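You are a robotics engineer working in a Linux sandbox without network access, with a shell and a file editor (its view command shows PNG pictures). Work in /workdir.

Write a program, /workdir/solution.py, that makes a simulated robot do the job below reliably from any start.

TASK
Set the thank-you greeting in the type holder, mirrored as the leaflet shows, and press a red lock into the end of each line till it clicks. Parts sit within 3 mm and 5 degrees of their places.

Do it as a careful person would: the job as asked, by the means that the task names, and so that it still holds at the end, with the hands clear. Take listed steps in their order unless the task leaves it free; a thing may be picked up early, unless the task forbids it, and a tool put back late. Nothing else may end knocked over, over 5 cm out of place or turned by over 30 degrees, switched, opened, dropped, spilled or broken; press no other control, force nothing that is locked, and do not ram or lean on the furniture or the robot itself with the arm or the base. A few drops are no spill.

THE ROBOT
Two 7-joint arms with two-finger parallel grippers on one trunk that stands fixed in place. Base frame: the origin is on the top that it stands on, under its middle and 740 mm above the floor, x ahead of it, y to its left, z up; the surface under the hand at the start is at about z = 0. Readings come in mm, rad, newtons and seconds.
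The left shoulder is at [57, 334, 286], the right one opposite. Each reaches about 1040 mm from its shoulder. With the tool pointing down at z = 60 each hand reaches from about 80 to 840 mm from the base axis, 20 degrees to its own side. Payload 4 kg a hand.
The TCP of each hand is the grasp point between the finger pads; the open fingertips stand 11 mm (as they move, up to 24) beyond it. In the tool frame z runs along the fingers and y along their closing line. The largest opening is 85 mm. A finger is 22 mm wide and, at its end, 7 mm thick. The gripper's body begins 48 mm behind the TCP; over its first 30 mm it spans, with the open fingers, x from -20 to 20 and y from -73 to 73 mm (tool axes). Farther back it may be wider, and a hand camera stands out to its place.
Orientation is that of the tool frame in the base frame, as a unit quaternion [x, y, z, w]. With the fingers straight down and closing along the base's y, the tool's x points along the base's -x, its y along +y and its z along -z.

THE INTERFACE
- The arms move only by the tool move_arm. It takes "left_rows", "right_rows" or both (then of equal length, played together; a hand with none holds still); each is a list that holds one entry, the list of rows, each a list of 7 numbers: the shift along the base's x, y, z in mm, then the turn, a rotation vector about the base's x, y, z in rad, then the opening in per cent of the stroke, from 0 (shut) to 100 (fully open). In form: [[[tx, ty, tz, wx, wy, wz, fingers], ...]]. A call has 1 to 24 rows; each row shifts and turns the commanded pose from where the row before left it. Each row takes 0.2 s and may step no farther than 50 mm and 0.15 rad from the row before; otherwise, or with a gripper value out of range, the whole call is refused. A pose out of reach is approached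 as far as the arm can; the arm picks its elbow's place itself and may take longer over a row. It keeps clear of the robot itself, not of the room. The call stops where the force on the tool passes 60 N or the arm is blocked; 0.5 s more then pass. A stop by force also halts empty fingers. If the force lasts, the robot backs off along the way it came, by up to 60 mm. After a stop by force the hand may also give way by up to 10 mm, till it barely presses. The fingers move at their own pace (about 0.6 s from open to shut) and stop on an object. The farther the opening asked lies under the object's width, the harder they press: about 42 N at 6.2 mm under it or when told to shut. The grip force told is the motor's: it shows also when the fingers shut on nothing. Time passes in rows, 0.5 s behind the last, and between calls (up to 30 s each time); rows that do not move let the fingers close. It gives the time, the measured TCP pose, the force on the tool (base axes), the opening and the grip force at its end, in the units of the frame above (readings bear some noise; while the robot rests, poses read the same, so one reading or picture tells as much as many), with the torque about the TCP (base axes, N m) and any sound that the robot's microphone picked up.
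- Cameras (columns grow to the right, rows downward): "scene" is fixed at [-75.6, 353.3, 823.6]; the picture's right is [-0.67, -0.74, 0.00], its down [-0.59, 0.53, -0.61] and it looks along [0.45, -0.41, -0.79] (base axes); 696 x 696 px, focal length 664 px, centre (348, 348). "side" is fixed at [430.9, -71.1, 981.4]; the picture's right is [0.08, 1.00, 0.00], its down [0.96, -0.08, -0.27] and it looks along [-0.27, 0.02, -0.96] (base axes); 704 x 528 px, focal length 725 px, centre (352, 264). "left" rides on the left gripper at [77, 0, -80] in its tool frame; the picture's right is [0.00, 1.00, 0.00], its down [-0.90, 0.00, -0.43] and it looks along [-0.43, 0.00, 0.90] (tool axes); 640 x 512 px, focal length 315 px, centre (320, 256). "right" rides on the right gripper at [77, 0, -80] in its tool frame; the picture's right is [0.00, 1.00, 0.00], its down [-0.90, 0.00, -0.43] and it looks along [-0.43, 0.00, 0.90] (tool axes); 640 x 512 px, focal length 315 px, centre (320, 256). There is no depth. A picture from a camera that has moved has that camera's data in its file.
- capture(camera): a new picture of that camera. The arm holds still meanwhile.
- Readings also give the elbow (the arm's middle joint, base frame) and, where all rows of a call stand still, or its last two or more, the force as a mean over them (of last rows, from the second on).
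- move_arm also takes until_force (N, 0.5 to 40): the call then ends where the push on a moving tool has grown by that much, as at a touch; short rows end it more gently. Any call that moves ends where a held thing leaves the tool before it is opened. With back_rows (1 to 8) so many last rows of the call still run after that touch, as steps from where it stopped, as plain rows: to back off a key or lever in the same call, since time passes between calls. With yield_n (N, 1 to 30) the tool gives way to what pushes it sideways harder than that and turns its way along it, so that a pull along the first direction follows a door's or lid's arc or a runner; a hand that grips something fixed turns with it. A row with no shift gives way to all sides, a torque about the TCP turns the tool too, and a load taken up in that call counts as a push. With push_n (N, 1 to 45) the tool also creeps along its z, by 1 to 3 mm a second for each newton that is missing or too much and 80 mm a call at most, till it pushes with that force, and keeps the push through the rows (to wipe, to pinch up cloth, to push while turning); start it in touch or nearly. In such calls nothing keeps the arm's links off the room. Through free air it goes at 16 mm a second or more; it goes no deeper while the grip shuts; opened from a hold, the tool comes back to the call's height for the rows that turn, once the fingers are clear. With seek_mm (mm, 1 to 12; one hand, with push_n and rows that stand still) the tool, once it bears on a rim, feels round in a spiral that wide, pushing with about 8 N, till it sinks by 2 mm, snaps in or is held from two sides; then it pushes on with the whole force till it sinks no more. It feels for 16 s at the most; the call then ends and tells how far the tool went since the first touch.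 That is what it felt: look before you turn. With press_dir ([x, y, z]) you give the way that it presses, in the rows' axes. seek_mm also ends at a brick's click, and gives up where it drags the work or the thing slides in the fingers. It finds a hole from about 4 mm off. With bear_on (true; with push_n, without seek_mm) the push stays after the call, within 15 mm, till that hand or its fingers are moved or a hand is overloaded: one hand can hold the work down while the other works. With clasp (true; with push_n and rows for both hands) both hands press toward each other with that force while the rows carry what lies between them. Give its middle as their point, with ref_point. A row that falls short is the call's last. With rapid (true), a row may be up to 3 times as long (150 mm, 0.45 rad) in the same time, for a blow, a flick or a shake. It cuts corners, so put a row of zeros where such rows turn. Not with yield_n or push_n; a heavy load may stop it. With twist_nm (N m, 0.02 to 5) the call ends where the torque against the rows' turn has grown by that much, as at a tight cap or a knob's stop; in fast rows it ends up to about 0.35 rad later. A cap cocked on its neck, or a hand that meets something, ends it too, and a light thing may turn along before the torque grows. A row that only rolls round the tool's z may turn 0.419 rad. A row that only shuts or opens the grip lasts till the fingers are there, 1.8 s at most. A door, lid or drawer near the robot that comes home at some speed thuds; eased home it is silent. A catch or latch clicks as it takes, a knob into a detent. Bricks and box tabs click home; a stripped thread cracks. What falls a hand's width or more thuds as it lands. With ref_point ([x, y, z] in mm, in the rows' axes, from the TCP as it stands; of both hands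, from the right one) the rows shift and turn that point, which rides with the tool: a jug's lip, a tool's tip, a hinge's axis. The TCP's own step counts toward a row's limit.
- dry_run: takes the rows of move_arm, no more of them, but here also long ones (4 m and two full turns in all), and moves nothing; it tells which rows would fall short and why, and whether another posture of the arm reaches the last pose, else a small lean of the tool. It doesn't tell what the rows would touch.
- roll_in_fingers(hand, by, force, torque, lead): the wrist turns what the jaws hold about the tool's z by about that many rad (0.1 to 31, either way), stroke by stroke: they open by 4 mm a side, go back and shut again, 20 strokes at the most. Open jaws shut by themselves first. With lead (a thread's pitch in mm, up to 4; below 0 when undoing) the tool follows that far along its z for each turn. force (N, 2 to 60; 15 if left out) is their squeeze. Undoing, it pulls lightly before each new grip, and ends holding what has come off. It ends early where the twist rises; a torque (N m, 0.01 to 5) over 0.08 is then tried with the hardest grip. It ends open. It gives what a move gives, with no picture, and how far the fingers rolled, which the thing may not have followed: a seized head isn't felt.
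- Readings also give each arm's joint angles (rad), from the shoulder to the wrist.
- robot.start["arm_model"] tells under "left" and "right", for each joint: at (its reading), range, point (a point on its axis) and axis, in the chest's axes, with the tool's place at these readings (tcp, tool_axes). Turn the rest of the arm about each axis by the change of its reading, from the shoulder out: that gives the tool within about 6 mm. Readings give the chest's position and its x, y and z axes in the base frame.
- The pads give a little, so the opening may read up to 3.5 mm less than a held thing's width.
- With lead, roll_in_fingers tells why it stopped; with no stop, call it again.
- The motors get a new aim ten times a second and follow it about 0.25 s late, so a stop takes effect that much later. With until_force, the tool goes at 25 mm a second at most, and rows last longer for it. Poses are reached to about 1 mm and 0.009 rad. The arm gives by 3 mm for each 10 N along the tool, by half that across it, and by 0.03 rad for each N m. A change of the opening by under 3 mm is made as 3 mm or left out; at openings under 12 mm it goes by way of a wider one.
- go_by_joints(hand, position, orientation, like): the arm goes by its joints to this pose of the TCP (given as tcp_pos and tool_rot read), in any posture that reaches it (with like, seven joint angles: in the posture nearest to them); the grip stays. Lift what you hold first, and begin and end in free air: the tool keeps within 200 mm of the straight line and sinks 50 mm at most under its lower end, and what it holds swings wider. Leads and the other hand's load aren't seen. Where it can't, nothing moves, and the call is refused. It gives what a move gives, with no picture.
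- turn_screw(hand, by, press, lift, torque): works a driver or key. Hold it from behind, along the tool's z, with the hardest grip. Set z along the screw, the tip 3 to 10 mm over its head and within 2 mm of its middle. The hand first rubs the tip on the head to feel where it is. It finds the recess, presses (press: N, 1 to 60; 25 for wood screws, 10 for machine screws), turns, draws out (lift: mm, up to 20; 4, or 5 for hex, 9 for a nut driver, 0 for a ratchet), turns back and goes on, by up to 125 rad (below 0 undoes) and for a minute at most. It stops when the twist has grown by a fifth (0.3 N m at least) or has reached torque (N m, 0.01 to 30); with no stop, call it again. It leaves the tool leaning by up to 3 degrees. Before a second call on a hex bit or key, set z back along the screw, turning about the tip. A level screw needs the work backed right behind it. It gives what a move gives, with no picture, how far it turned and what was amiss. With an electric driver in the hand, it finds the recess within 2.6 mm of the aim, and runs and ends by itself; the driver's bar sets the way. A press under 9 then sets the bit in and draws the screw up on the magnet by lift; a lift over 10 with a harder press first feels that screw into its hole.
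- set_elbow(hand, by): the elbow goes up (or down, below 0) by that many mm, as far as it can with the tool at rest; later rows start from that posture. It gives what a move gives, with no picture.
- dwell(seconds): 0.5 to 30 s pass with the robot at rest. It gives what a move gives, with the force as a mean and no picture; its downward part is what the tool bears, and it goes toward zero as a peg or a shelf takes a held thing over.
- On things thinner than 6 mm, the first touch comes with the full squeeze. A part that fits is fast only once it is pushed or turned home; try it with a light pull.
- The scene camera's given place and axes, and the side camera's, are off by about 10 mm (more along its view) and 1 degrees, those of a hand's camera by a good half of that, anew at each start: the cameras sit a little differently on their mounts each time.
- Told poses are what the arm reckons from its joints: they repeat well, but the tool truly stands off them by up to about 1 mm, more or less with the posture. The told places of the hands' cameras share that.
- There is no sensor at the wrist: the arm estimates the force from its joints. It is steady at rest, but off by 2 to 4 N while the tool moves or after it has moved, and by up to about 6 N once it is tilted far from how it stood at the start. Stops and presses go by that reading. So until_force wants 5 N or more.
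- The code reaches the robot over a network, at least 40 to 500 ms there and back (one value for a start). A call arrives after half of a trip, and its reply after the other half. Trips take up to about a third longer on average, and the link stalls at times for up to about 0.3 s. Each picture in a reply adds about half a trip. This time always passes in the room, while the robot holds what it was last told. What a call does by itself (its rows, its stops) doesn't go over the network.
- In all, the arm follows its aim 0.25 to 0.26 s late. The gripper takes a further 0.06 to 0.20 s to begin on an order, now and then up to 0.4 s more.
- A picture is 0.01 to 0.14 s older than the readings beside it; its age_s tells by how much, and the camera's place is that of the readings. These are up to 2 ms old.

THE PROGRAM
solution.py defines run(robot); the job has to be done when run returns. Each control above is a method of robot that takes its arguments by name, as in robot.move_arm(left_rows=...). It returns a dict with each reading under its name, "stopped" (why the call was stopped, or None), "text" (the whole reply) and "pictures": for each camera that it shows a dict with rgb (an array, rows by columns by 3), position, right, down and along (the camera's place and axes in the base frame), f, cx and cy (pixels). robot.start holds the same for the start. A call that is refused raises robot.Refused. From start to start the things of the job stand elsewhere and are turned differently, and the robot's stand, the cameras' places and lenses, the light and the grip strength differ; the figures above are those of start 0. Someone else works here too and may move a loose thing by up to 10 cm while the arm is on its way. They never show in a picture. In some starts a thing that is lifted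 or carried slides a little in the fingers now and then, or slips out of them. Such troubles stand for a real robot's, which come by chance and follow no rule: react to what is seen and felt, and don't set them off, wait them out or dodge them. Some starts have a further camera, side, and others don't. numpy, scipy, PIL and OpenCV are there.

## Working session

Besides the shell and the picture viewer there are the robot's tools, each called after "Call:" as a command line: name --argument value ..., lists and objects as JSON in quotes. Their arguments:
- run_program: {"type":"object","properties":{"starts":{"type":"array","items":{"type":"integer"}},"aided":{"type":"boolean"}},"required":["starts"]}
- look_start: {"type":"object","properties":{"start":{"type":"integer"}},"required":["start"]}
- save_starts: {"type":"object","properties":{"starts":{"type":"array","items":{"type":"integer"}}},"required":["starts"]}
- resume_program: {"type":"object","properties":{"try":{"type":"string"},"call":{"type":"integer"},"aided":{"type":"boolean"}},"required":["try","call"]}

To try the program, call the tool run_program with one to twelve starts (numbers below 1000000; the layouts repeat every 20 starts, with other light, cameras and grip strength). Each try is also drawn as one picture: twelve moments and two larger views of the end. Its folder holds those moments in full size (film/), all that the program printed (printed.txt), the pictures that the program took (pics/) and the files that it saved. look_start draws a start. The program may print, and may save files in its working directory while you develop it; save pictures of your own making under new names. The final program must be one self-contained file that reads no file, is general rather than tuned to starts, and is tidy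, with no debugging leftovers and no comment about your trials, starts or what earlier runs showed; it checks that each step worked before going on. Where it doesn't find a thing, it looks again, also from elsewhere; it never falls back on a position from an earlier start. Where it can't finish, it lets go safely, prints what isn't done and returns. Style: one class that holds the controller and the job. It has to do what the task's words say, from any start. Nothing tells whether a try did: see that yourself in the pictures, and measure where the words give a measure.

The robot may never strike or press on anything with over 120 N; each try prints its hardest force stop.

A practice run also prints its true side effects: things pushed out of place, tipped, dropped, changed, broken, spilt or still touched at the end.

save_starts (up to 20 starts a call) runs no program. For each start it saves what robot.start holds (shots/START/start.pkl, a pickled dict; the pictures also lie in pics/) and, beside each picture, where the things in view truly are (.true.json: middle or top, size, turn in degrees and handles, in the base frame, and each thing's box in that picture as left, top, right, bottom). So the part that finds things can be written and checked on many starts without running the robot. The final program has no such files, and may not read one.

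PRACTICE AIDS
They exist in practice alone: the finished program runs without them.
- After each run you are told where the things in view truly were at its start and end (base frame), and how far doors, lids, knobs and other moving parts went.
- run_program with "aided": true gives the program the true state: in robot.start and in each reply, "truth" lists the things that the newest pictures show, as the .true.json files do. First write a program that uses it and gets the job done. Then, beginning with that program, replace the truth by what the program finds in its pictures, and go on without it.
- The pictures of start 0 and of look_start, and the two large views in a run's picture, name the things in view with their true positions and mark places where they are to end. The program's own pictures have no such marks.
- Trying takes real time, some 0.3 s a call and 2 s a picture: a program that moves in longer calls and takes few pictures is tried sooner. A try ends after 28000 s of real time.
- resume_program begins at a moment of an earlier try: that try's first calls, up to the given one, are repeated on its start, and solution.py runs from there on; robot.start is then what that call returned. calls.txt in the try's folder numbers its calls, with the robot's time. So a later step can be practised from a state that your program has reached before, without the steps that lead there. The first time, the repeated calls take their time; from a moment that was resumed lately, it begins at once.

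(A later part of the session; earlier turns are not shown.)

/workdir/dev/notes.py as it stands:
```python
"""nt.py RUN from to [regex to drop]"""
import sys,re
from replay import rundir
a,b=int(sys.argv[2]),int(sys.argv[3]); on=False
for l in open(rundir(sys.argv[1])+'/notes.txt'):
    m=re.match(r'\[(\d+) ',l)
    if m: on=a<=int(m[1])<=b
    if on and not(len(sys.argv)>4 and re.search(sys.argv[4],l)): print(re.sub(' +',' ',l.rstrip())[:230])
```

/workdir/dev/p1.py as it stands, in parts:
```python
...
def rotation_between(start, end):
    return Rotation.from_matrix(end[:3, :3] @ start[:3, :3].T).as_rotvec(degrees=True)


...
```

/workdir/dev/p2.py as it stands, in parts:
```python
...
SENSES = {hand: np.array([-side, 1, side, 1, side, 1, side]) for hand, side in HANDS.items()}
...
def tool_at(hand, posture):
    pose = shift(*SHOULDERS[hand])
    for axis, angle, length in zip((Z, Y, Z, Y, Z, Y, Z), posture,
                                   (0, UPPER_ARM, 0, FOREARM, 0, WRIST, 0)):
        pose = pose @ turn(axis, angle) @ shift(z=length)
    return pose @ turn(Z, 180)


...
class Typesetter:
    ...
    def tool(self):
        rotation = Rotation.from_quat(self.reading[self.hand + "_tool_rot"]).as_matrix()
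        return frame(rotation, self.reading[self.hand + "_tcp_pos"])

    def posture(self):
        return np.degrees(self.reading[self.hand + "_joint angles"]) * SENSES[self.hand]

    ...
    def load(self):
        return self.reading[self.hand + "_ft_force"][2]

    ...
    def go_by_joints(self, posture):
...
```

```bash
cd /workdir; sed -n 420,933p dev/p2.py
```

```text
        if len(sightings) < 4:
            raise Setback("too few views of the holder to calibrate the camera")
        best = least_squares(errors, np.r_[np.zeros(6), middle[:2], bearing(self.holder.pose[:, 0])])
        if abs(best.fun).max() > 5:
            raise Setback("the views of the holder do not agree")
        self.mount[self.hand] = twist(best.x[:6])
        self.holder = Record(kind="holder", pose=level(*best.x[6:8], 0, best.x[8]))

    def match(self, views, kind, pose, solids, slack, axes=np.eye(3)):
        """Fits a part to the views. `sure` suits a new find, `fair` a part that was expected."""
        part = fit(views, kind, pose, solids, slack, axes=axes)
        like = np.mean([likeness(view, kind, part.pose, solids) for view in views])
        part.sure = part.support > 0.5 and like > (0.85 if kind == "lock" else 0.76)
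        part.fair = part.support > 0.45 and part.overall > 0.55 and like > 0.55
        part.score = like + part.overall
        return part

    def match_resting(self, views, kind, guess, solids):
        """Fits a part that lies flat on what is under it, or else leans on something."""
        floors, parts = self.floors(guess[:3, 3]), []
        for floor in floors:
            pose = flattened(guess)
            pose[:3, 3] = slide_to_height(views[0], guess[:3, 3], floor + underside(kind, pose))
            parts.append(self.match(views, kind, pose, solids, (3, 3, 0.25, 0.2, 0.2, 6)))
        flat = max(parts, key=lambda part: part.score)
        if flat.sure and flat.overall > 0.7 or flat.score < 0.8 and leaning(guess) < 4:
            return flat
        parts = [self.match(views, kind, pose, solids, LOOSELY) for pose in (flat.pose, guess)]
        parts = [part for part in parts if part.score > flat.score + 0.12
                 and part.pose[2, 3] - underside(kind, part.pose) > floors[0] - 2]
        return max(parts, key=lambda part: part.score, default=flat)

    def colour_of(self, view, kind, parts):
        """Where the view has this kind's colour: 1, or 1/2 where it may be something else's."""
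        mask = {"lock": view.red, "heart": view.red | view.wood}.get(kind, view.wood)
        known = view.gripper + solids_of(parts + self.seated())
        known += placed(self.holder.pose, SHAPES["holder"].patches)
        for board in self.boards if kind != "lock" else ():
            known += placed(board.pose, SHAPES["board"].rims)
        return np.float32(mask * (1 - 0.5 * covered(view, known, 1.0)))

    def blocks_in(self, view, solids):
        parts = [self.match_resting([view], kind, guess, solids)
                 for kind, guess in glyph_guesses(view, BOARD_FLOOR + BODY + RELIEF / 2)
                 if likeness(view, kind, guess, solids) > 0.4]
        found = []
        for part in sorted(parts, key=lambda part: -part.score):
            taken = solids_of(found + self.seated())
            if part.sure and (not taken or clearance(part.pose[None, :3, 3], taken) > 5):
                found.append(part)
        return found

    def locks_in(self, view, solids, blocks):
        mask, plan, found = self.colour_of(view, "lock", blocks), plan_of(view, 15), []
        red = (pick_up_colours(mask, plan.pixels) > 0.75) & plan.seen
        thickness = cv2.distanceTransform(red.astype(np.uint8), cv2.DIST_L2, 5)
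        for at in peaks(cv2.GaussianBlur(thickness, (0, 0), 2), 2.2, 8, 12):
            point = plan.points[tuple(at)]
            parts = [self.match_resting([view], "lock", guess, solids + solids_of(blocks))
                     for guess in flat_guesses(view, mask, "lock", point, self.floors(point)[0])]
            best = max((part for part in parts if part.sure), key=lambda part: part.score,
                       default=None)
            if best and all(distance(best.pose, other.pose) > 12 for other in found):
                found.append(best)
        return found

    def survey(self, view):
        """Takes note of the boards and loose parts; a part on the bare table must show twice."""
        if len(self.boards) < 2:
            self.boards += [board for board in find_boards(view, self.solids())
                            if all(distance(board.pose, known.pose) > 100 for known in self.boards)]
        solids = solids_of([self.holder] + self.boards + self.seated())
        blocks = self.blocks_in(view, solids)
        for part in blocks + self.locks_in(view, solids, blocks):
            before = [old for old in self.loose + self.doubtful if distance(old.pose, part.pose) < 12]
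            again = [old for old in before if old.kind == part.kind and distance(old.pose, part.pose) < 6]
            if part.kind == "lock" and any(old.checked for old in again):
                continue
            for old in before:
                self.forget(old)
            part.checked = part.kind != "lock"
            on_table = self.floors(part.pose[:3, 3])[0] == 0
            (self.doubtful if on_table and not again else self.loose).append(part)

    def survey_at(self, spot, height, yaw, hands=HANDS):
        view = self.look_at((*spot, 0), height, yaw, hands=hands)
        if view:
            self.survey(view)
        return view

    def forget(self, part):
        self.loose = [other for other in self.loose if other is not part]
        self.doubtful = [other for other in self.doubtful if other is not part]

    def candidates(self, kind):
        return [part for part in self.loose if part.kind == kind]

    def missing(self, kind):
        wanted = sum(slot.kind == kind and not slot.filled for slot in self.slots)
        return len(self.candidates(kind)) < wanted

    def search(self, kind):
        """Looks from one place after another until all parts of this kind are known."""
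        low, high = self.bounds()
        spots = [thing.pose[:2, 3] for thing in self.boards + [self.holder]]
        grid = [(x, y) for x in (170, high[0] - 60) for y in np.linspace(low[1], high[1], 4)]
        near = np.clip((self.trouble_spots or spots)[-1], low[:2], high[:2] - (60, 0))
        spots = [near] + sorted(spots + grid, key=lambda spot: np.linalg.norm(spot - near))
        examined = []
        for yaw, spot in itertools.product((180, 0), spots):
            view = self.survey_at(spot, 220, yaw)
            for part in self.doubtful:
                if part.kind == kind and self.missing(kind):
                    self.survey_at(part.pose[:2, 3] - (30, 0), 190, yaw)
                    self.forget(part)
            points = blots(view, self.colour_of(view, kind, self.loose), kind) if view else []
            for point in sorted(points, key=lambda point: np.linalg.norm(point[:2] - near)):
                if (self.missing(kind) and (low - 80 < point).all()
                        and (point < high + (10, 80, 80)).all()
                        and sum(np.linalg.norm(point - old) < 25 for old in examined) < 1 + (yaw == 0)):
                    examined.append(point)
                    self.examine(kind, point)
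            if not self.missing(kind):
                return
        if not self.candidates(kind):
            raise Hopeless(f"no {kind} is to be seen")

    def examine(self, kind, point):
        """Looks at the point from three sides, and notes how a part of this kind lies there."""
        hand = min(HANDS, key=lambda hand: 50 * (hand != self.hand)
                   + strain(posture_for(hand, level(*point, 180) @ shift(z=50) @ DOWN)))
        roll = 120 if self.posture()[6] < 0 else -120
        yaws = bearing(point - SHOULDERS[hand]) + 180 + np.array([roll, 0, -roll])
        self.use(hand)
        views = [self.look_at(point, 135, yaw, 38, HANDS, (0, -25)) for yaw in yaws]
        views = [view for view in views if view]
        self.loose = [part for part in self.loose
                      if part.kind != kind or distance(part.pose, shift(*point)) > 12]
        if not views:
            return
        solids = self.solids()
        masks = [self.colour_of(view, kind, self.loose) for view in views]
        best = max((self.match(views, kind, guess, solids, LOOSELY)
                    for guess in free_guesses(views, masks, kind, point)),
                   key=lambda part: part.score)
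        part = self.match_resting(views, kind, best.pose, solids)
        if part.fair and clearance(part.pose[None, :3, 3], solids) > 4:
            part.checked = True
            self.loose.append(part)
        else:
            for view in views:
                self.survey(view)

    def confirm(self, view, part):
        """Refits a loose part in a close view; surveys the view if the part is not there."""
        angles = (0, 90, 180, 270) if part.kind != "lock" and tilt(part.pose) > 60 else (0,)
        found = max((self.match_resting([view], part.kind, part.pose @ turn(Z, angle),
                                        self.solids(part)) for angle in angles),
                    key=lambda one: one.score + 0.1 * alike(one.pose, part.pose, 20, 20))
        if not found.fair:
            self.forget(part)
            self.survey(view)
            raise Setback(f"the {part.kind} is not where it was")
        part.pose = found.pose

    def check_held(self, view):
        """Brings the grip up to date, as the part may have slid in the fingers."""
        tool, kind = self.tool(), self.held.kind
        middle = inverse(self.held.grip)[:3, 3]

        def slid(x, z, angle):
            slide = shift(x, 0, z) @ shift(*middle) @ turn(Y, angle) @ shift(*-middle)
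            return self.match([view], kind, tool @ slide @ inverse(self.held.grip), [],
                              (2, 0.5, 1, 0.3, 3, 0.5), tool[:3, :3])

        best = slid(0, 0, 0)
        if not best.fair or best.overall < 0.66:
            slides = itertools.product((0, -3, 3), (0, 3), (0, -10, 10))
            rival = max(itertools.starmap(slid, slides), key=lambda one: one.score)
            best = rival if rival.score > best.score + 0.08 else best
        if best.fair:
            self.held.grip = inverse(best.pose) @ tool

    # ------------------------------------------------------------ planning

    def room(self, pose, opening, solids):
        """The clearance round the gripper at this pose."""
        points = apply(pose, hand_points(opening))
        points = points[points[:, 2] < 60]
        return min(points[:, 2].min(), clearance(points, solids)) if len(points) else 30.0

    def picks(self, part, pose, grips):
        """The ways to take the part, were it at this pose, with each hand."""
        solids, bounds = self.solids(part), self.bounds()
        for grip in grips:
            room = self.room(pose @ grip.pose, grip.width + 2 * PLAY, solids)
            for hand in HANDS if room > 1.0 else ():
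                cost = (self.cost_of(hand, pose @ grip.pose, bounds) + 3 * abs(grip.pitch)
                        + 10 * max(0, 3 - room) + 30 * (hand != self.hand))
                if cost < np.inf:
                    yield Record(cost=cost, hand=hand, grip=grip, part=part, pose=pose)

    def setting_moves(self, part, pose, slot):
        """Moves that take an upright part from this pose straight to its slot."""
        if tilt(pose) > 30:
            return
        solids, bounds, target = self.solids(part), self.bounds(), self.in_holder(slot).pose
        for angle in (0, 180) if part.kind in SAME_BOTH_WAYS else (0,):
            for move in self.picks(part, pose @ turn(Z, angle), setting_grips(part.kind)):
                start, end = move.pose @ move.grip.pose, target @ move.grip.pose
                move.cost += (self.cost_of(move.hand, end, bounds) + 0.05 * distance(start, end)
                              + effort(posture_for(move.hand, start), posture_for(move.hand, end)))
                if move.cost < np.inf and self.room(end, DEPTH, solids) > 0.5:
                    move.target, move.slot = target, slot
                    yield move

    def free_spots(self, part):
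        """Flat places with room for a part, each with a cost, and what stands round them."""
        corners = np.vstack([box_corners(*solid) for solid in solids_of(self.boards + [self.holder])])
        walls = [(pose, half) for pose, half in self.solids(part) if pose[2, 3] + half[2] > 7]
        spots = []
        for x in np.arange(140, corners[:, 0].max() - 30, 20):
            for y in np.arange(corners[:, 1].min() + 30, corners[:, 1].max() - 30, 20):
                floors, room = self.floors((x, y, 0)), clearance(np.array([[x, y, 8.0]]), walls)
                cost = min(strain(posture_for(hand, level(x, y, 40, 180) @ DOWN)) for hand in HANDS)
                if len(floors) < 3 and room > 18 and cost < np.inf:
                    cost += 2 * max(0, 42 - room) + 20 * (floors[0] == 0) + 100 * (len(floors) - 1)
                    spots.append((cost, np.array([x, y, floors[0]])))
        return spots, walls

    def put_downs(self, hand, part, grip, start):
        """Poses in which the hand can put the part down with `grip.up` upward, the best first."""
        spots, walls = self.free_spots(part)
        solids, bounds, options = self.solids(part), self.bounds(), []
        rest = inverse(basis(grip.closing, grip.up))
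        rests = [level(0, 0, underside(part.kind, rest), yaw) @ rest for yaw in range(0, 360, 30)]
        posture = posture_for(hand, start)
        for (cost, spot), rest in itertools.product(spots, rests):
            target = shift(*spot) @ rest
            then = posture_for(hand, target @ grip.pose)
            cost += strain(then) + effort(posture, then) + 0.15 * distance(start, target)
            if cost < 250:
                options.append((cost, strain(then), target))
        for _, cost, target in sorted(options, key=lambda option: option[0]):
            end = target @ grip.pose
            if (self.cost_of(hand, end, bounds) < cost + 40
                    and clearance(apply(target, SHAPES[part.kind].points), walls) > 5
                    and self.room(end, grip.width + 2 * PLAY, solids) > 1.0):
                yield target

    def within_grasp(self, part, pose, slot):
        """Whether the next move could go on from this pose."""
        moves = (self.setting_moves(part, pose, slot) if tilt(pose) < 30
                 else self.picks(part, pose, tipping_grips(part.kind, upward(pose))))
        return any(move.cost < (130 if tilt(pose) < 30 else 170) for move in moves)

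    def staging_moves(self, parts, grips, limit, slot=None):
        """Moves that put one of the parts down elsewhere, ready for its slot if that is given."""
        picks = [move for part in parts
                 for move in self.picks(part, part.pose, grips(part.kind, upward(part.pose)))
                 if move.cost < limit]
        for move in sorted(picks, key=lambda move: move.cost)[:6]:
            targets = self.put_downs(move.hand, move.part, move.grip, move.pose @ move.grip.pose)
            for target in itertools.islice(targets, 80):
                if slot:
                    helps = (not alike(target, move.pose, 20, 20)
                             and self.within_grasp(move.part, target, slot))
                else:
                    helps = distance(target, move.pose) > 60
                if helps:
                    yield Record(**vars(move), target=target, slot=None)

    def plan(self, slot):
        """The next move for a slot: set its part, stand it up, shift it, or clear its way."""
        parts = self.candidates(slot.kind)
        parts = [part for part in parts if self.on_holder(part.pose[:3, 3])] or parts
        direct = [move for part in parts for move in self.setting_moves(part, part.pose, slot)]
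        direct.sort(key=lambda move: move.cost)
        fallen = [part for part in parts if tilt(part.pose) > 30]
        neighbours = [other for other in self.loose for part in parts if other is not part
                      and clearance(other.pose[None, :3, 3], solids_of([part])) < 40]
        for limit in (200, 450):
            for move in itertools.chain((move for move in direct if move.cost < limit),
                                        self.staging_moves(fallen, tipping_grips, limit, slot),
                                        self.staging_moves(parts, moving_grips, limit, slot),
                                        self.staging_moves(neighbours, moving_grips, limit)):
                return move
        raise Hopeless(f"there is no way to take the {slot.kind}")

    # ------------------------------------------------------------ handling the parts

    def pick(self, move):
        part, grip = move.part, move.grip
        part.pose = move.pose
        self.use(move.hand)
        self.set_fingers(grip.width + 2 * PLAY)
        self.travel(hovering(part.pose @ grip.pose))
        self.confirm(self.look(), part)
        if not alike(part.pose, move.pose, 10, 15):
            raise Setback(f"the {part.kind} lies otherwise than it seemed")
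        goal = part.pose @ grip.pose
        self.move(raised(goal, 26))
        landed = self.lower(goal) > 2.5
        if not landed:
            self.set_fingers(0)
        if landed or abs(self.opening() - grip.width) > 3:
            self.misses.append(goal)
            self.set_fingers(grip.width + 2 * PLAY)
            self.move(hovering(goal))
            self.forget(part)
            self.survey(self.look())
            raise Setback(f"the fingers missed the {part.kind}")
        off = (inverse(goal) @ self.tool())[:3, 3]
        self.forget(part)
        self.held = Record(kind=part.kind, grip=grip.pose @ shift(off[0], 0, off[2]),
                           width=grip.width, closing=grip.closing, up=grip.up)
        self.move(hovering(goal))

    def release(self, play):
        """Lets go and rises; the part counts as loose until it is seen in its slot."""
        part = Record(kind=self.held.kind, pose=self.tool() @ inverse(self.held.grip), checked=True)
        opening, self.held = self.held.width + 2 * play, None
        self.loose.append(part)
        self.set_fingers(opening)
        self.move(hovering(self.tool()))
        return part

    def put_down(self, target):
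        self.travel(hovering(target @ self.held.grip))
        self.check_held(self.look())
        goal = target @ self.held.grip
        self.misses.append(goal)
        self.move(raised(goal, 26))
        if self.lower(goal, 8) > 4:
            raise Setback(f"something is in the way under the {self.held.kind}")
        self.release(PLAY)

    def set_aside(self):
        """Puts what the hand still holds down on a free spot."""
        held = self.held
        grip = Record(pose=held.grip, width=held.width, closing=held.closing, up=held.up)
        for target in self.put_downs(self.hand, held, grip, self.tool()):
            return self.put_down(target)
        raise Hopeless(f"there is no room to put the {held.kind} down")

    def sight_slot(self, entry):
        """Brings the part over its slot and looks at both it and the holder."""
        for _ in range(3):
            self.travel(hovering(self.holder.pose @ entry @ self.held.grip))
            view = self.look()
            self.check_held(view)
            if self.track_holder(view):
                return
            self.find_holder()
        raise Setback("the holder does not show well from over the slot")

    def seat(self, slot):
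        """Lowers the held part into its line and slides a block up to the one before it."""
        lock = slot.kind == "lock"
        entry = slot.pose @ shift(0 if lock else -GAP)
        for aside in (0, 0, 0.8, -0.8):
            self.sight_slot(entry)
            goal = self.holder.pose @ entry @ shift(y=aside) @ self.held.grip
            over_rails = raised(goal, RAIL - FLOOR + 2.5)
            if self.room(goal, DEPTH, self.solids(self.held)) < 0:
                raise Setback(f"the {slot.kind} has slid too far in the fingers")
            self.move(raised(goal, 28))
            if self.lower(over_rails) < 2:
                self.settle(over_rails)
                if -3.5 < self.lower(goal, 6, 12 if lock else 8) < 4.5:
                    break
            self.move(hovering(goal))
        else:
            raise Setback(f"the {slot.kind} does not go into its line")
        if not lock:
            snug = self.holder.pose @ slot.pose @ shift(0.5, aside) @ self.held.grip
            self.move(raised(snug, self.tool()[2, 3] - snug[2, 3] + 0.3), 1.5)
        part = self.release(2.0)
        view = self.look()
        self.track_holder(view)
        self.confirm(view, part)

    def in_place(self, pose, slot):
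        target = self.in_holder(slot).pose
        angles = (0, 180) if slot.kind in SAME_BOTH_WAYS else (0,)
        return (abs(pose[2, 3] - target[2, 3]) < (5 if slot.kind == "lock" else 3)
                and any(alike(pose @ turn(Z, angle), target, 3, 5) for angle in angles))

    def fill(self, slot):
        """Makes one move toward the slot's part sitting in it."""
        if self.missing(slot.kind):
            self.search(slot.kind)
        for part in self.candidates(slot.kind):
            if not part.checked:
                self.examine(part.kind, part.pose[:3, 3])
        parts = self.candidates(slot.kind)
        if parts and not any(self.in_place(part.pose, slot) for part in parts):
            move = self.plan(slot)
            self.pick(move)
            self.clicked = False
            if move.slot:
                self.seat(slot)
            else:
                self.put_down(move.target)
        for part in self.candidates(slot.kind):
            if not slot.filled and self.in_place(part.pose, slot):
                self.forget(part)
                slot.filled = True

    def press(self, slot):
        """Presses a lock home with the shut fingers, a little harder each time, till it clicks."""
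        top = self.in_holder(slot).pose @ shift(-5.5, 0, LOCK_HEIGHT / 2 + fingertip(0))
        goals = [(hand, top @ turn(Z, angle) @ DOWN) for hand in HANDS for angle in (0, 180)]
        hand, goal = min(goals, key=lambda one: self.cost_of(*one, self.bounds())
                         + 100 * (one[0] != self.hand)
                         + 100 * (not alike(one[1], self.tool(), 20, 20)))
        self.use(hand)
        self.set_fingers(0)
        self.travel(raised(goal, 22))
        self.lower(goal, 5)
        depth, unloaded = 0, min(0, self.load())
        while not self.clicked and depth < 22 and self.load() - unloaded < 49:
            if not self.play([(0, 0, -2.5, 0, 0, 0), np.zeros(6)]):
                break
            depth += 2.5
        self.play([(0, 0, depth + 5, 0, 0, 0)])
        self.move(hovering(goal))
        if not self.clicked:
            raise Setback("the lock has not clicked")

    # ------------------------------------------------------------ the job

    def persist(self, step, *arguments, tries=3):
        for _ in range(tries):
            try:
                return step(*arguments)
            except (Setback, self.robot.Refused) as setback:
                print(f"Trying again: {setback}.")
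                self.unsure = True
                self.trouble_spots.append(self.tool()[:2, 3])
                self.rise_to(85)
        raise Hopeless(f"{step.__name__} failed {tries} times")

    def explore(self):
        """Calibrates each hand's camera and looks over the things on its side."""
        for self.hand in HANDS:
            self.rise_to(380)
        for hand, side in HANDS.items():
            self.use(hand)
            self.persist(self.calibrate)
            self.persist(self.survey_at, (250, 200 * side), 290, 20 * side, [hand])

    def inspect(self):
        """Looks the holder over: a slot counts as filled only while its part shows in it."""
        unseen = [slot for slot in self.slots if slot.filled and not slot.clicked]
        for yaw in (0, 180, 90):
            view = self.look_at(self.holder.pose[:3, 3], 190, yaw)
            if not view or not self.track_holder(view):
                view = self.find_holder()
            parts = [self.match_resting([view], slot.kind, self.in_holder(slot).pose,
                                        self.solids(slot)) for slot in unseen]
            unseen = [slot for slot, part in zip(unseen, parts)
                      if not part.fair or not self.in_place(part.pose, slot)]
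            if not unseen:
                break
        for slot in unseen:
            slot.filled = False
        self.survey(view)

    def undone(self):
        return [slot for slot in self.slots
                if not slot.filled or slot.kind == "lock" and not slot.clicked]

    def advance(self):
        """Takes the next step of the job: the blocks line by line, then the locks."""
        if self.held:
            self.set_aside()
        if self.unsure:
            self.inspect()
            self.unsure = False
        for slot in self.undone()[:1]:
            if not slot.filled:
                self.fill(slot)
            if slot.filled and slot.kind == "lock":
                if not self.clicked:
                    self.press(slot)
                slot.clicked, self.clicked = True, False
            self.unsure = not self.undone()

    def withdraw(self):
        """Lets go of anything held, on whatever is under it, and takes the hand away."""
        if self.held:
            self.lower(raised(self.tool(), -self.tool()[2, 3]))
            self.release(PLAY)
        self.park()

    def run(self):
        try:
            self.explore()
            for _ in range(5 * len(self.slots)):
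                if self.undone() or self.unsure:
                    self.persist(self.advance, tries=8)
        except Hopeless as trouble:
            print(f"Giving up: {trouble}.")
        try:
            self.persist(self.withdraw)
        except Hopeless as trouble:
            print(f"The hand is not clear: {trouble}.")
        undone = ", ".join(slot.kind for slot in self.undone())
        print(f"Not done: {undone}." if undone else "The greeting is set and locked.")


def run(robot):
    Typesetter(robot).run()
```

```bash
cd /workdir; cat dev/tail.py; cat dev/drops.py; cat dev/lg.py; cat dev/vw.py
```

```text
# ======================= development only
import pickle as _pk, time as _tm, traceback as _tb
_plain_run = run
class _Rec:
    def __init__(s, r):
        s.r, s.start, s.Refused, s.log = r, r.start, r.Refused, [('start', {}, {k: v for k, v in r.start.items() if k != 'pictures'})]
        s.t = 0
    def __getattr__(s, name):
        def call(**kw):
            try:
                o = getattr(s.r, name)(**kw)
            except s.Refused as e:
                s.log.append((name, kw, str(e))); _note('REFUSED', name, str(e)[:200]); raise
            s.t = o.get('time_s', s.t)
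            s.log.append((name, kw, o))
            if name == 'dry_run' and 'every row' not in o['text']: _note('dry:', o['text'][:260].replace('\n', ' | '))
            if name in ('move_arm', 'go_by_joints'):
                if o['stopped'] and 'as much as was asked' not in o['stopped']: _note('STOP', o['stopped'][:200])
                if o.get('heard'): _note('heard', o['heard'], [o[h + '_ft_force'] for h in HANDS])
                if 'out of reach' in o['text']: _note('SHORT', [l for l in o['text'].split('\n') if 'reach' in l][0][:200])
            return o
        return call
_R = None
_LOG = []
def _note(*a):
    _LOG.append('[%d %.0fs] ' % (len(_R.log) - 1, _R.t) + ' '.join(str(x) for x in a))
def _p(T): return '(%.1f %.1f %.1f y%.1f t%.1f)' % (*T[:3, 3], bearing(T[:, 0] if abs(T[2, 0]) < .7 else -T[:, 2]), tilt(T))
def _f(f): return '%s%s s%.2f o%.2f l%.2f' % (f.kind, _p(f.pose), f.support, f.overall, getattr(f, 'score', f.overall) - f.overall)
def _wrap(name, before=None, after=None):
    old = getattr(Typesetter, name)
    def new(self, *a, **k):
        if before: before(self, *a, **k)
        r = old(self, *a, **k)
        if after: after(self, r, *a, **k)
        return r
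    new.__name__ = name
    setattr(Typesetter, name, new)
def _six(T): return np.round(np.r_[T[:3, 3], rotation_between(np.eye(4), T)], 2).tolist()
_wrap('calibrate', after=lambda s, r: _note('calibrated', s.hand, _six(s.mount[s.hand]), _p(s.holder.pose)))
_wrap('survey', before=lambda s, v: _M and _note('   last', *[_f(m) for m in sorted(_M, key=lambda m: -m.score)[:2]]), after=lambda s, r, v: _note('survey', s.hand, *['\n      ' + _f(p) + d for L, d in ((s.boards, ''), (s.loose, ''), (s.doubtful, ' ?')) for p in L if hasattr(p, 'matches') and p.matches[0].view is v]) or _M.clear())
_wrap('plan', after=lambda s, m, slot: _note('PLAN', slot.kind, m.hand, m.part.kind, _p(m.pose), '->', 'slot' if m.slot else _p(m.target), 'pitch', m.grip.pitch, 'cost %.0f' % m.cost, *[posture_for(m.hand, p @ m.grip.pose)[4:].round().astype(int).tolist() for p in (m.pose, m.target)]))
_M = []
_ls = least_squares
def least_squares(f, x, **k):
    r = _ls(f, x, **k)
    if not k: _note('residual', abs(r.fun).max().round(1))
    return r
_wrap('match', after=lambda s, r, *a: _M.append(r))
_wrap('inspect', before=lambda s: _M.clear(), after=lambda s, r: _note('inspect', [sl.kind for sl in s.slots if sl.filled], 'min', min([round(m.score, 2) for m in _M if m.fair] + [9])))
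def _truth(point):
    for n, k, o in _R.log[::-1]:
        if isinstance(o, dict) and o.get('truth'):
            T = o['truth']; T = T['things'] if isinstance(T, dict) else T
            t = min(T, key=lambda t: np.linalg.norm(np.subtract(t['centre'], point)))
            return 'TRUE %s %s y%s t%s %s' % (t['name'], t['centre'], t['yaw'], t['tilt'], t['foot_top_z'])
    return ''
def _up(T): return 'up%s lean%.0f' % (upward(T).astype(int).tolist(), leaning(T))
def _rivals():
    L = sorted([m for m in _M if len(m.matches) > 1], key=lambda m: -m.score)
    R = [m for m in L if abs(upward(m.pose) - upward(L[0].pose))[2] > 0.5 or m.pose[:3, 2] @ L[0].pose[:3, 2] < 0.5]
    return [_f(m) + ' ' + _up(m.pose) for m in L[:1] + R[:1]]
_wrap('examine', before=lambda s, k, p: (_M.clear(), _note('examine', k, np.round(p))), after=lambda s, r, k, p: _note('      =>', *[_f(m) for m in s.loose[-1:] if hasattr(m, 'matches') and len(m.matches) > 1 and distance(m.pose, shift(*p)) < 40], '|', *_rivals(), _truth(p)))
_wrap('search', before=lambda s, k: _note('search', k))
_wrap('go_by_joints', after=lambda s, r, q: r and abs(s.posture() - q).max() > 12 and _note('POSTURE', s.hand, q.round(), s.posture().round()))
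_wrap('confirm', before=lambda s, v, p, **k: (_M.clear(), _note('  confirm', p.kind, _p(p.pose))), after=lambda s, r, v, p, **k: _note('      ->', *[_f(m) for m in sorted(_M, key=lambda m: -m.score)[:2]], 'H', _six(inverse(s.holder.pose) @ p.pose) if distance(s.holder.pose, p.pose) < 95 else ''))
_G = []
_wrap('check_held', before=lambda s, v: (_M.clear(), _G.append(s.held.grip)), after=lambda s, r, v: _note('  held', len(_M), _f(max(_M, key=lambda m: m.score)), 'change', _six(inverse(s.held.grip) @ _G[-1])))
_wrap('track_holder', after=lambda s, r, v: _note('  holder', r, _f(s.holder) if r else ''))
_wrap('lower', after=lambda s, r, g, *a: _note('  lower %.1f' % r, 'xy', np.round((s.tool() - g)[:2, 3], 1), 'touch' if s.reading['stopped'] else ''))
_wrap('set_fingers', after=lambda s, r, o: _note('  fingers', o, s.opening(), s.reading[s.hand + '_ft_force']))
#DROPS
def run(robot):
    global _R
    _R = _Rec(robot)
    global print
    _print = print
    print = lambda *a: (_note('PRINT', *a), _print('[%d]' % (len(_R.log) - 1), *a))
    t = _tm.process_time()
    try:
        _plain_run(_R)
    except Exception:
        _note(_tb.format_exc()); _print(_tb.format_exc()[-600:])
    finally:
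        _print('cpu %.0f s, sim %.0f s, calls %d' % (_tm.process_time() - t, _R.t, len(_R.log)))
        open('notes.txt', 'w').write('\n'.join(_LOG) + '\n')
        if type(robot).__name__ != 'Replay':
            for _, _, o in _R.log:
                if isinstance(o, dict):
                    for p in o.get('pictures', {}).values():
                        p['rgb'] = cv2.imencode('.png', np.asarray(p['rgb'], np.uint8))[1]
            _pk.dump(_R.log, open('log.pkl', 'wb'))
_rng = None
_seat = Typesetter.seat
_dropped = {}
def _seat_or_drop(self, slot):
    global _rng
    if _rng is None: _rng = np.random.default_rng(int(abs(_R.start['left_tcp_pos'][0]) * 1000))
    n = _dropped.get(id(slot), 0)
    if n < (2 if slot.kind == 'border' else 1) and _rng.random() < (0.9 if slot.kind == 'border' else _DROP):
        _dropped[id(slot)] = n + 1
        tool, end = self.tool(), self.in_holder(slot).pose
        for _ in range(30):
            p = tool[:3, 3] + _rng.uniform(0, 1.05) * (end - tool)[:3, 3] + _rng.normal(0, 12, 3)
            a = _rng.uniform(0, 6.28); lean = _rng.uniform(10, 60)
            axis = (np.cos(a), np.sin(a), 0) if slot.kind != 'border' else _rng.choice([-1, 1]) * tool[:3, 0]
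            pose = turn(Z, _rng.uniform(-60, 60)) @ turn(axis, lean if slot.kind != 'border' else _rng.uniform(40, 62)) @ tool
            pose[:3, 3] = (p[0], p[1], 88 + 0.3 * lean)
            if self.cost_of(self.hand, pose, self.bounds(), STROKE) < 30:
                self.travel(pose); _note('DROP', slot.kind, _p(pose))
                held, self.held = self.held, None
                self.set_fingers(60); self.rise_to(130); self.set_fingers(0)
                raise Setback('dropped on purpose')
    return _seat(self, slot)
Typesetter.seat = _seat_or_drop
import sys,pickle,numpy as np,glob
from replay import rundir
d=rundir(sys.argv[1])
L=pickle.load(open(d+'/log.pkl','rb'))
for i in range(int(sys.argv[2]),min(len(L),int(sys.argv[3])+1)):
    n,kw,o=L[i]
    if isinstance(o,str): print(i,n,'REFUSED',o); continue
    h=[k[:-5] for k in kw if k.endswith('_rows')]
    if n=='move_arm':
        h=h[0]; r=np.array(kw[h+'_rows'][0])
        print(i,h,len(r),np.round(r[:,:3].sum(0),1),np.round(np.degrees(r[:,3:6].sum(0)),1),round(r[0,6]),'->',o[h+'_tcp_pos'],'F',o[h+'_ft_force'],'w',o[h+'_grip_width'],np.round(np.degrees(o[h+'_joint angles'])).astype(int).tolist(),o[h+'_elbow'],(o['stopped'] or '')[:70])
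        if len(sys.argv)>4: print(o['text'])
    else: print(i,n,{k:v for k,v in kw.items() if 'rows' not in k},o['text'][:300] if n=='dry_run' else '')
import sys,re,glob,time; sys.path.insert(0,'/workdir/dev')
from replay import *
from PIL import Image
np.set_printoptions(suppress=True,precision=2,linewidth=200)
G={'__name__':'sol'}
exec(compile(''.join(open('/workdir/dev/'+f).read() for f in('p1.py','p2.py')),'/workdir/solution.py','exec'),G)
globals().update({k:v for k,v in G.items() if not k.startswith('__') and k not in('run',)})
def P(T): return '(%.1f %.1f %.1f y%.1f t%.1f)' % (*T[:3, 3], bearing(T[:, 0] if abs(T[2,0])<.7 else -T[:,2]), tilt(T))
def F(f): return '%s%s s%.2f o%.2f l%.2f' % (f.kind, P(f.pose), f.support, f.overall, getattr(f, 'score', f.overall) - f.overall)
class Run:
    def __init__(s,n):
        s.L=load(n); s.dir=rundir(n); s.notes=open(s.dir+'/notes.txt').read()
        s.mount={h:twist(np.array(eval(m))) for h,m in re.findall(r'calibrated (\w+) (\[.*?\])',s.notes)}
        s.caps=[i for i,l in enumerate(s.L) if l[0]=='capture']
    def view(s,i,cal=True):
        h=s.L[i][1]['camera']; r=[l[2] for l in s.L[:i] if isinstance(l[2],dict) and h+'_tcp_pos' in l[2]][-1]
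        tool=frame(Rotation.from_quat(r[h+'_tool_rot']).as_matrix(),r[h+'_tcp_pos'])
        v=make_view(s.L[i][2]['pictures'][h],s.mount[h] if cal else np.eye(4),tool,r[h+'_grip_width']); v.hand=h; v.i=i; v.rgb=s.L[i][2]['pictures'][h]['rgb']
        return v
def crop(v,point,fits=(),r=60,k=4,img=None):
    c=np.round(project(v,np.array(point,float))).astype(int)
    im=v.rgb if img is None else img
    if im.ndim==2: im=np.dstack([im.astype(np.uint8)*(255 if im.dtype==bool else 1)]*3)
    M=np.array([[k,0,-k*(c[0]-r)+(k-1)/2],[0,k,-k*(c[1]-r)+(k-1)/2]],float)
    im=cv2.warpAffine(np.ascontiguousarray(im),M,(2*r*k,2*r*k),flags=cv2.INTER_CUBIC)
    for f in fits:
        for m in f.matches:
            if m.view is v:
                for p,o,w in zip(project(v,apply(f.pose,m.points)),m.offset,m.weight):
                    cv2.circle(im,tuple(np.round(M@np.r_[p,1]).astype(int).tolist()),1,(0,255,0) if abs(o)<.8 and w>.2 else (0,120,255),-1)
    im=np.ascontiguousarray(im[::-1,::-1]); cv2.putText(im,str(getattr(v,'i','')),(3,14),0,.5,(255,255,0),1)
    return im
def sheet(ims,c,out='/workdir/pics/x.png'):
    h=max(i.shape[0] for i in ims); w=max(i.shape[1] for i in ims)
    S=np.zeros((h*((len(ims)+c-1)//c),w*c,3),np.uint8)
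    for n,i in enumerate(ims): S[h*(n//c):h*(n//c)+i.shape[0],w*(n%c):w*(n%c)+i.shape[1]]=i
    Image.fromarray(S).save(out)
def setter(holder,filled=0):
    t=Typesetter(Record(start={})); t.holder=Record(kind='holder',pose=level(*holder))
    for s in t.slots[:filled]: s.filled=True
    return t
if __name__=='__main__':
    R=Run(sys.argv[1]); ims=[]
    for i in sys.argv[3:]:
        i=max(c for c in R.caps if c<=int(i)); im=np.ascontiguousarray(list(R.L[i][2]['pictures'].values())[0]['rgb'][::-1,::-1]); cv2.putText(im,str(i),(3,20),0,.7,(255,255,0),2); ims.append(im)
    sheet(ims,int(sys.argv[2]))
```

```bash
cd /workdir; python3 dev/notes.py 12.2 425 470; python3 dev/lg.py 12.2 428 455 | cut -c1-420
```

```text
[425 758s] lower -0.8 xy [-0. 0.3] touch
[426 759s] fingers 32.0 32.1 [1.2, 1.6, 1.8]
[427 760s] PLAN lock right lock (260.0 125.4 12.2 y30.0 t90.1) -> (260.0 125.1 16.0 y90.0 t0.0) pitch -30 cost 107 [85, -23, 143] [-44, -75, -17]
[427 760s] fingers 32.0 32.1 [1.1, 1.2, -1.5]
[431 767s] confirm lock (260.0 125.4 12.2 y30.0 t90.1)
[431 767s] -> lock(260.2 125.5 13.0 y30.5 t90.0) s0.85 o0.83 l1.00 H
[433 770s] lower -0.8 xy [0.3 0.2]
[434 772s] fingers 0 25.9 [1.3, 0.7, 0.1]
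[436 773s] REFUSED go_by_joints it found no way there; nothing moved
[436 773s] PRINT Trying again: the hand did not get where it was sent.
[438 774s] REFUSED go_by_joints it found no way there; nothing moved
[438 774s] PRINT Trying again: the hand did not get where it was sent.
[439 774s] REFUSED go_by_joints it found no way there; nothing moved
[439 774s] PRINT Trying again: the hand did not get where it was sent.
[440 774s] REFUSED go_by_joints it found no way there; nothing moved
[440 774s] PRINT Trying again: the hand did not get where it was sent.
[441 774s] REFUSED go_by_joints it found no way there; nothing moved
[441 774s] PRINT Trying again: the hand did not get where it was sent.
[442 774s] REFUSED go_by_joints it found no way there; nothing moved
[442 774s] PRINT Trying again: the hand did not get where it was sent.
[443 774s] REFUSED go_by_joints it found no way there; nothing moved
[443 774s] PRINT Trying again: the hand did not get where it was sent.
[444 774s] REFUSED go_by_joints it found no way there; nothing moved
[444 774s] PRINT Trying again: the hand did not get where it was sent.
[444 774s] PRINT Giving up: advance failed 8 times.
[445 780s] lower 33.1 xy [-0.4 0.3] touch
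[446 781s] fingers 32.0 32.1 [0.0, 1.5, -0.8]
[452 793s] PRINT Not done: lock, lock.
428 go_by_joints {'hand': 'right', 'position': [259.96470332038086, 123.81098678983285, 75.3439982391771], 'orientation': [0.8020159176321643, 0.5881213785593132, 0.07129452265447658, 0.07616300273492915], 'like': [1.289121962502023, 0.6990667197325702, 0.006446277564906218, 1.6913725302938685, 0.300588242408626, 0.7526557461518452, -0.23909020181813123]} 
429 go_by_joints {'hand': 'right', 'position': [256.27832321859586, 122.01737110866583, 77.02533139686233], 'orientation': [0.517952372883505, 0.8342587734806417, 0.10672202576572215, 0.1560386090407827], 'like': [1.393212536365039, 0.6758746504935225, 0.004093420699811802, 1.8125736433177226, 0.6243322912408658, 0.6624484005322433, 0.14016433901596909]} 
430 go_by_joints {'hand': 'right', 'position': [248.68118599462252, 118.9020102627758, 80.40675803619808], 'orientation': [-0.2496476515634981, 0.9328535661250034, 0.06750520774301229, 0.2508053451668582], 'like': [1.4255601875561066, 0.6054713032707827, -0.0, 2.0901352215331968, 1.3404409023766548, 0.41585532195445607, 0.990655629751857]} 
431 capture {'camera': 'right'} 
432 right 2 [  0.3   0.1 -20.7] [-0.   0.2  0.5] 38 -> [248.8, 118.5, 60.0] F [1.2, 0.9, -0.8] w 32.1 [82, 37, 0, 120, 86, 23, 48] [103.1, -77.1, 619.0] 
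433 right 6 [  0.1   0.4 -26.4] [-0.1 -0.1  0.1] 38 -> [249.2, 119.1, 32.8] F [1.0, 0.5, -0.3] w 32.1 [82, 42, 1, 121, 95, 22, 38] [103.1, -54.1, 600.0] 
434 right 1 [0. 0. 0.] [0. 0. 0.] 0 -> [249.0, 119.5, 33.1] F [1.3, 0.7, 0.1] w 25.9 [82, 41, 1, 121, 96, 22, 37] [104.0, -54.9, 601.0] 
435 right 3 [-0.1 -0.6 48. ] [-0.  -0.1 -0.2] 0 -> [249.1, 118.5, 81.3] F [0.4, 1.4, -1.9] w 25.9 [80, 34, -2, 120, 78, 24, 57] [107.1, -97.0, 633.1] 
436 go_by_joints REFUSED it found no way there; nothing moved
437 right 1 [0.  0.  3.7] [0. 0. 0.] 0 -> [249.3, 119.1, 85.2] F [0.7, 0.7, -0.8] w 25.9 [79, 34, -3, 120, 76, 25, 59] [109.1, -99.9, 634.9] 
438 go_by_joints REFUSED it found no way there; nothing moved
439 go_by_joints REFUSED it found no way there; nothing moved
440 go_by_joints REFUSED it found no way there; nothing moved
441 go_by_joints REFUSED it found no way there; nothing moved
442 go_by_joints REFUSED it found no way there; nothing moved
443 go_by_joints REFUSED it found no way there; nothing moved
444 go_by_joints REFUSED it found no way there; nothing moved
445 right 19 [  0.    0.  -85.2] [0. 0. 0.] 0 -> [248.9, 119.4, 33.1] F [0.4, 1.1, 0.1] w 25.9 [83, 41, 3, 121, 96, 21, 37] [98.9, -53.9, 601.0] stopped in row 14 (right hand): the force on the tool changed by as mu
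446 right 1 [0. 0. 0.] [0. 0. 0.] 38 -> [249.7, 118.7, 33.1] F [0.0, 1.5, -0.8] w 32.1 [83, 41, 3, 121, 96, 21, 37] [100.1, -54.1, 600.9] 
447 right 3 [ 0.   0.  47.5] [0. 0. 0.] 38 -> [248.8, 118.8, 80.3] F [0.8, 1.1, -0.6] w 32.1 [81, 35, -1, 120, 77, 24, 58] [103.1, -93.9, 632.1] 
448 right 2 [ 0.   0.  39.7] [0. 0. 0.] 38 -> [249.3, 118.1, 120.3] F [0.9, 1.1, -1.5] w 32.1 [77, 30, -6, 118, 66, 29, 70] [112.0, -129.9, 651.9] 
449 go_by_joints {'hand': 'right', 'position': [308.91116712139035, -11.352734821885498, 216.01694544332395], 'orientation': [0.25122949828280244, 0.919056774702189, 0.11930748235416837, 0.2792563494728294], 'like': [1.2632084340796652, 0.20966856242875045, -0.08116265448592011, 2.1776626814648377, 0.9432036278296874, 0.7541618331732527, 0.5557326610915932]} 
450 go_by_joints {'hand': 'right', 'position': [367.12969774935834, -142.6902331555822, 311.8596142094173], 'orientation': [0.6765003803556263, 0.6803491999282866, 0.16375004440722274, 0.22947358125123177], 'like': [0.9279071865580965, -0.06545981419675131, -0.05441248303036258, 2.0748167425151656, 0.6324601821335639, 0.9761066642496208, 0.27236756257934613]} 
451 go_by_joints {'hand': 'right', 'position': [424.589427257333, -273.29015007168374, 407.7113200190631], 'orientation': [0.9206720341316456, 0.30693275195843156, 0.20655279909503696, 0.12446377998890792], 'like': [0.3425803555603348, -0.17622538675299096, -0.02707371247146098, 1.8070131805152867, 0.28946515093705116, 1.1136208245024102, 0.19736145795741475]} 
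452 go_by_joints {'hand': 'right', 'position': [482.07030887025377, -404.42238320978106, 503.5722326774927], 'orientation': [0.95008776981561, -0.08312190921349333, 0.29956152315159645, 0.02620823730432334], 'like': [-0.174532925199433, -0.13962634015954617, -0.0, 1.5358897417550101, -5.343623988312197e-17, 1.1344640137963136, 1.9049780122965036e-16]} 
```

```bash
cd /workdir; python3 dev/lg.py 12.3 150 165 | cut -c1-420; python3 - <<'E'
import sys; sys.path.insert(0,'dev')
from vw import *
for run,idx in (('12.2',[436,437,438,439,440,441,442,443,444]),('12.3',[157,158,159,160,161,162])):
    L=load(run)
    for i in idx:
        n,kw,o=L[i]
        if n=='go_by_joints':
            h=kw['hand']
            r=[l[2] for l in L[:i] if isinstance(l[2],dict) and h+'_tcp_pos' in l[2]][-1]
            print(run,i,h,'from',(np.degrees(r[h+'_joint angles'])*SENSES[h]).round(),r[h+'_tcp_pos'],'to',(np.degrees(kw['like'])*SENSES[h]).round(),np.round(kw['position']), 'REF' if isinstance(o,str) else 'ok')
E
```

```text
150 go_by_joints {'hand': 'left', 'position': [146.68793892361322, -185.5221685042236, 79.62907908269545], 'orientation': [0.4370524767751806, 0.8708018389000319, -0.08856727436319645, 0.20699064670867975], 'like': [1.5732367758580563, 0.6294519677491097, 0.00027557941123426715, 1.9631618825709023, 0.9965101899720342, 0.3446610087422883, 1.5824922523138325]} 
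151 go_by_joints {'hand': 'left', 'position': [160.51824030391197, -179.32972841959457, 85.83004241711382], 'orientation': [0.7278947104477601, 0.634857442906126, -0.19443632453535703, 0.1712303518364883], 'like': [1.2433767523178636, 0.5923886534287273, 0.0, 2.0849325976251167, 1.5098371872372904, -0.224001975170043, 2.0423558654885876]} 
152 capture {'camera': 'left'} 
153 left 2 [ -0.1   1.  -21.6] [-0.2  0.2 -0.6] 40 -> [161.0, -178.1, 63.8] F [2.3, 1.2, 0.5] w 34.3 [71, 37, 1, 120, 73, -15, 132] [146.0, 90.9, 620.8] 
154 left 6 [ -0.5  -0.5 -25.3] [ 0.2 -0.1 -0.1] 40 -> [159.7, -179.3, 38.9] F [2.2, -0.6, 0.0] w 34.3 [76, 41, 7, 121, 64, -20, 140] [133.9, 64.0, 603.8] 
155 left 1 [0. 0. 0.] [0. 0. 0.] 0 -> [159.8, -179.2, 39.1] F [2.3, -0.8, 0.6] w 28.3 [76, 41, 7, 121, 64, -20, 140] [134.0, 65.1, 604.0] 
156 left 3 [ 0.7  0.6 46.9] [ 0.2 -0.1 -0.1] 0 -> [160.7, -178.7, 86.3] F [1.9, -0.5, -2.1] w 28.3 [68, 34, -4, 119, 90, -11, 116] [155.1, 114.0, 634.9] 
157 go_by_joints REFUSED it found no way there; nothing moved
158 go_by_joints REFUSED it found no way there; nothing moved
159 go_by_joints REFUSED it found no way there; nothing moved
160 go_by_joints REFUSED it found no way there; nothing moved
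161 go_by_joints {'hand': 'left', 'position': [178.835172706068, -190.77922357270043, 85.9235790178355], 'orientation': [0.4709046828523829, 0.8285419840485877, -0.29854932021784175, 0.05133481989830345], 'like': [1.0589042926290049, 0.6535901229624459, -0.05757298276455332, 2.026723786142935, 1.6090919707495581, -0.4014343834436177, 1.3737328780314313]} 
162 go_by_joints {'hand': 'left', 'position': [196.37082009381177, -202.62920152924016, 86.00910236272478], 'orientation': [0.15868642194247023, 0.9189349736657189, -0.34500642603870574, -0.10652558217198287], 'like': [0.9568953952306689, 0.7329284971973955, -0.03824806479142021, 1.9644175573206062, 1.6147427625501405, -0.6035622907759, 0.7484463821093736]} 
163 go_by_joints {'hand': 'left', 'position': [232.98593780181136, -226.8113064001812, 86.23199351423224], 'orientation': [-0.43301270189221924, 0.7500000000000001, -0.2499999999999998, -0.4330127018922194], 'like': [0.8133839313538387, 0.9339031988107992, 0.0, 1.855186314380275, 1.499076965421362, -0.9828034975139627, -0.40893605712670683]} 
164 capture {'camera': 'left'} 
165 left 2 [  0.1   0.1 -32.2] [-0.2 -0.   0.1] 0 -> [233.0, -225.8, 53.3] F [1.1, 0.5, -0.4] w 28.3 [45, 58, -3, 106, 84, -55, -18] [318.0, 83.1, 509.0] 
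12.2 436 right from [ 80.  34.   2. 120. -78.  24. -57.] [249.1, 118.5, 81.3] to [ 66.  31.   1. 124. -95.  -0. -22.] [249. 116.  82.] REF
12.2 438 right from [ 79.  34.   3. 120. -76.  25. -59.] [249.3, 119.1, 85.2] to [ 65.  31.   2. 123. -94.   1. -23.] [254. 117.  85.] REF
12.2 439 right from [ 79.  34.   3. 120. -76.  25. -59.] [249.3, 119.1, 85.2] to [ 65.  31.   2. 124. -95.   1. -23.] [254. 113.  86.] REF
12.2 440 right from [ 79.  34.   3. 120. -76.  25. -59.] [249.3, 119.1, 85.2] to [ 65.  31.   2. 123. -94.   2. -23.] [259. 116.  85.] REF
12.2 441 right from [ 79.  34.   3. 120. -76.  25. -59.] [249.3, 119.1, 85.2] to [ 65.  31.   2. 124. -95.   1. -23.] [259. 112.  86.] REF
12.2 442 right from [ 79.  34.   3. 120. -76.  25. -59.] [249.3, 119.1, 85.2] to [ 65.  31.   2. 123. -94.   2. -24.] [264. 116.  85.] REF
12.2 443 right from [ 79.  34.   3. 120. -76.  25. -59.] [249.3, 119.1, 85.2] to [ 65.  31.   2. 124. -95.   2. -23.] [264. 112.  85.] REF
12.2 444 right from [ 79.  34.   3. 120. -76.  25. -59.] [249.3, 119.1, 85.2] to [ 65.  30.   2. 124. -95.  -0. -23.] [249. 113.  86.] REF
12.3 157 left from [-68.  34.  -4. 119.  90. -11. 116.] [160.7, -178.7, 86.3] to [-62.  38.  -3. 116.  86. -22.  78.] [ 178. -199.   86.] REF
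12.3 158 left from [-68.  34.  -4. 119.  90. -11. 116.] [160.7, -178.7, 86.3] to [-61.  37.  -3. 117.  87. -22.  77.] [ 178. -194.   86.] REF
12.3 159 left from [-68.  34.  -4. 119.  90. -11. 116.] [160.7, -178.7, 86.3] to [-62.  38.  -3. 115.  85. -20.  78.] [ 184. -209.   86.] REF
12.3 160 left from [-68.  34.  -4. 119.  90. -11. 116.] [160.7, -178.7, 86.3] to [-61.  37.  -3. 118.  87. -23.  77.] [ 173. -189.   86.] REF
12.3 161 left from [-68.  34.  -4. 119.  90. -11. 116.] [160.7, -178.7, 86.3] to [-61.  37.  -3. 116.  92. -23.  79.] [ 179. -191.   86.] ok
12.3 162 left from [-58.  38.  -6. 116.  93. -21.  79.] [178.2, -190.7, 85.0] to [-55.  42.  -2. 113.  93. -35.  43.] [ 196. -203.   86.] ok
```

```bash
cd /workdir; cat dev/p1.py dev/p2.py > solution.py; cat >> solution.py <<'E'

def run(robot):
    t = Typesetter(robot); t.hand = 'left'; t.fingers['left'] = 0
    q0 = t.posture(); T0 = t.tool()
    print('start', q0.round())
    def go(q, like=True, pose=None):
        pose = tool_at('left', q) if pose is None else pose
        kw = dict(hand='left', position=pose[:3, 3].tolist(), orientation=Rotation.from_matrix(pose[:3, :3]).as_quat().tolist())
        if like: kw['like'] = np.radians(q * SENSES['left']).tolist()
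        try:
            t.reading = robot.go_by_joints(**kw); return True
        except robot.Refused as e:
            return False
    base = np.array([-62., 38, -3, 116, 86, -22, 78])
    tests = [base, base + (0,0,3,0,0,0,0), base + (0,0,0,0,6,0,0), base + (0,0,0,0,-6,0,0), base + (0,0,0,0,-15,0,0), base + (0,0,0,0,0,-8,0), base + (0,0,0,0,0,8,0),
             base + (0,0,0,0,0,0,15), base + (0,0,0,0,0,0,30), base + (0,0,0,0,0,0,-15), base + (0,0,0,0,0,0,-40), base + (0,-4,0,0,0,0,0), base + (5,0,0,0,0,0,0), base + (-5,0,0,0,0,0,0), base]
    for q in tests:
        ok = go(q)
        print(q - base, ok, (t.posture() - q).round() if ok else '', tool_at('left', q)[:3, 3].round())
        if ok:
            back = go(q0, True, T0)
            print('     back', back, (t.posture() - q0).round())
    pose = tool_at('left', base)
    rot = rotation_between(t.tool(), pose)
    print(robot.dry_run(left_rows=[[[*map(float, (pose - t.tool())[:3, 3]), *map(float, np.radians(rot)), 0]]])['text'])
    print('no like', go(base, False), t.posture().round())
E
python3 -c "import solution"; ls runs | tail -5
```

```text
011_start11
012_start1
012_start2
012_start3
012_start4
```

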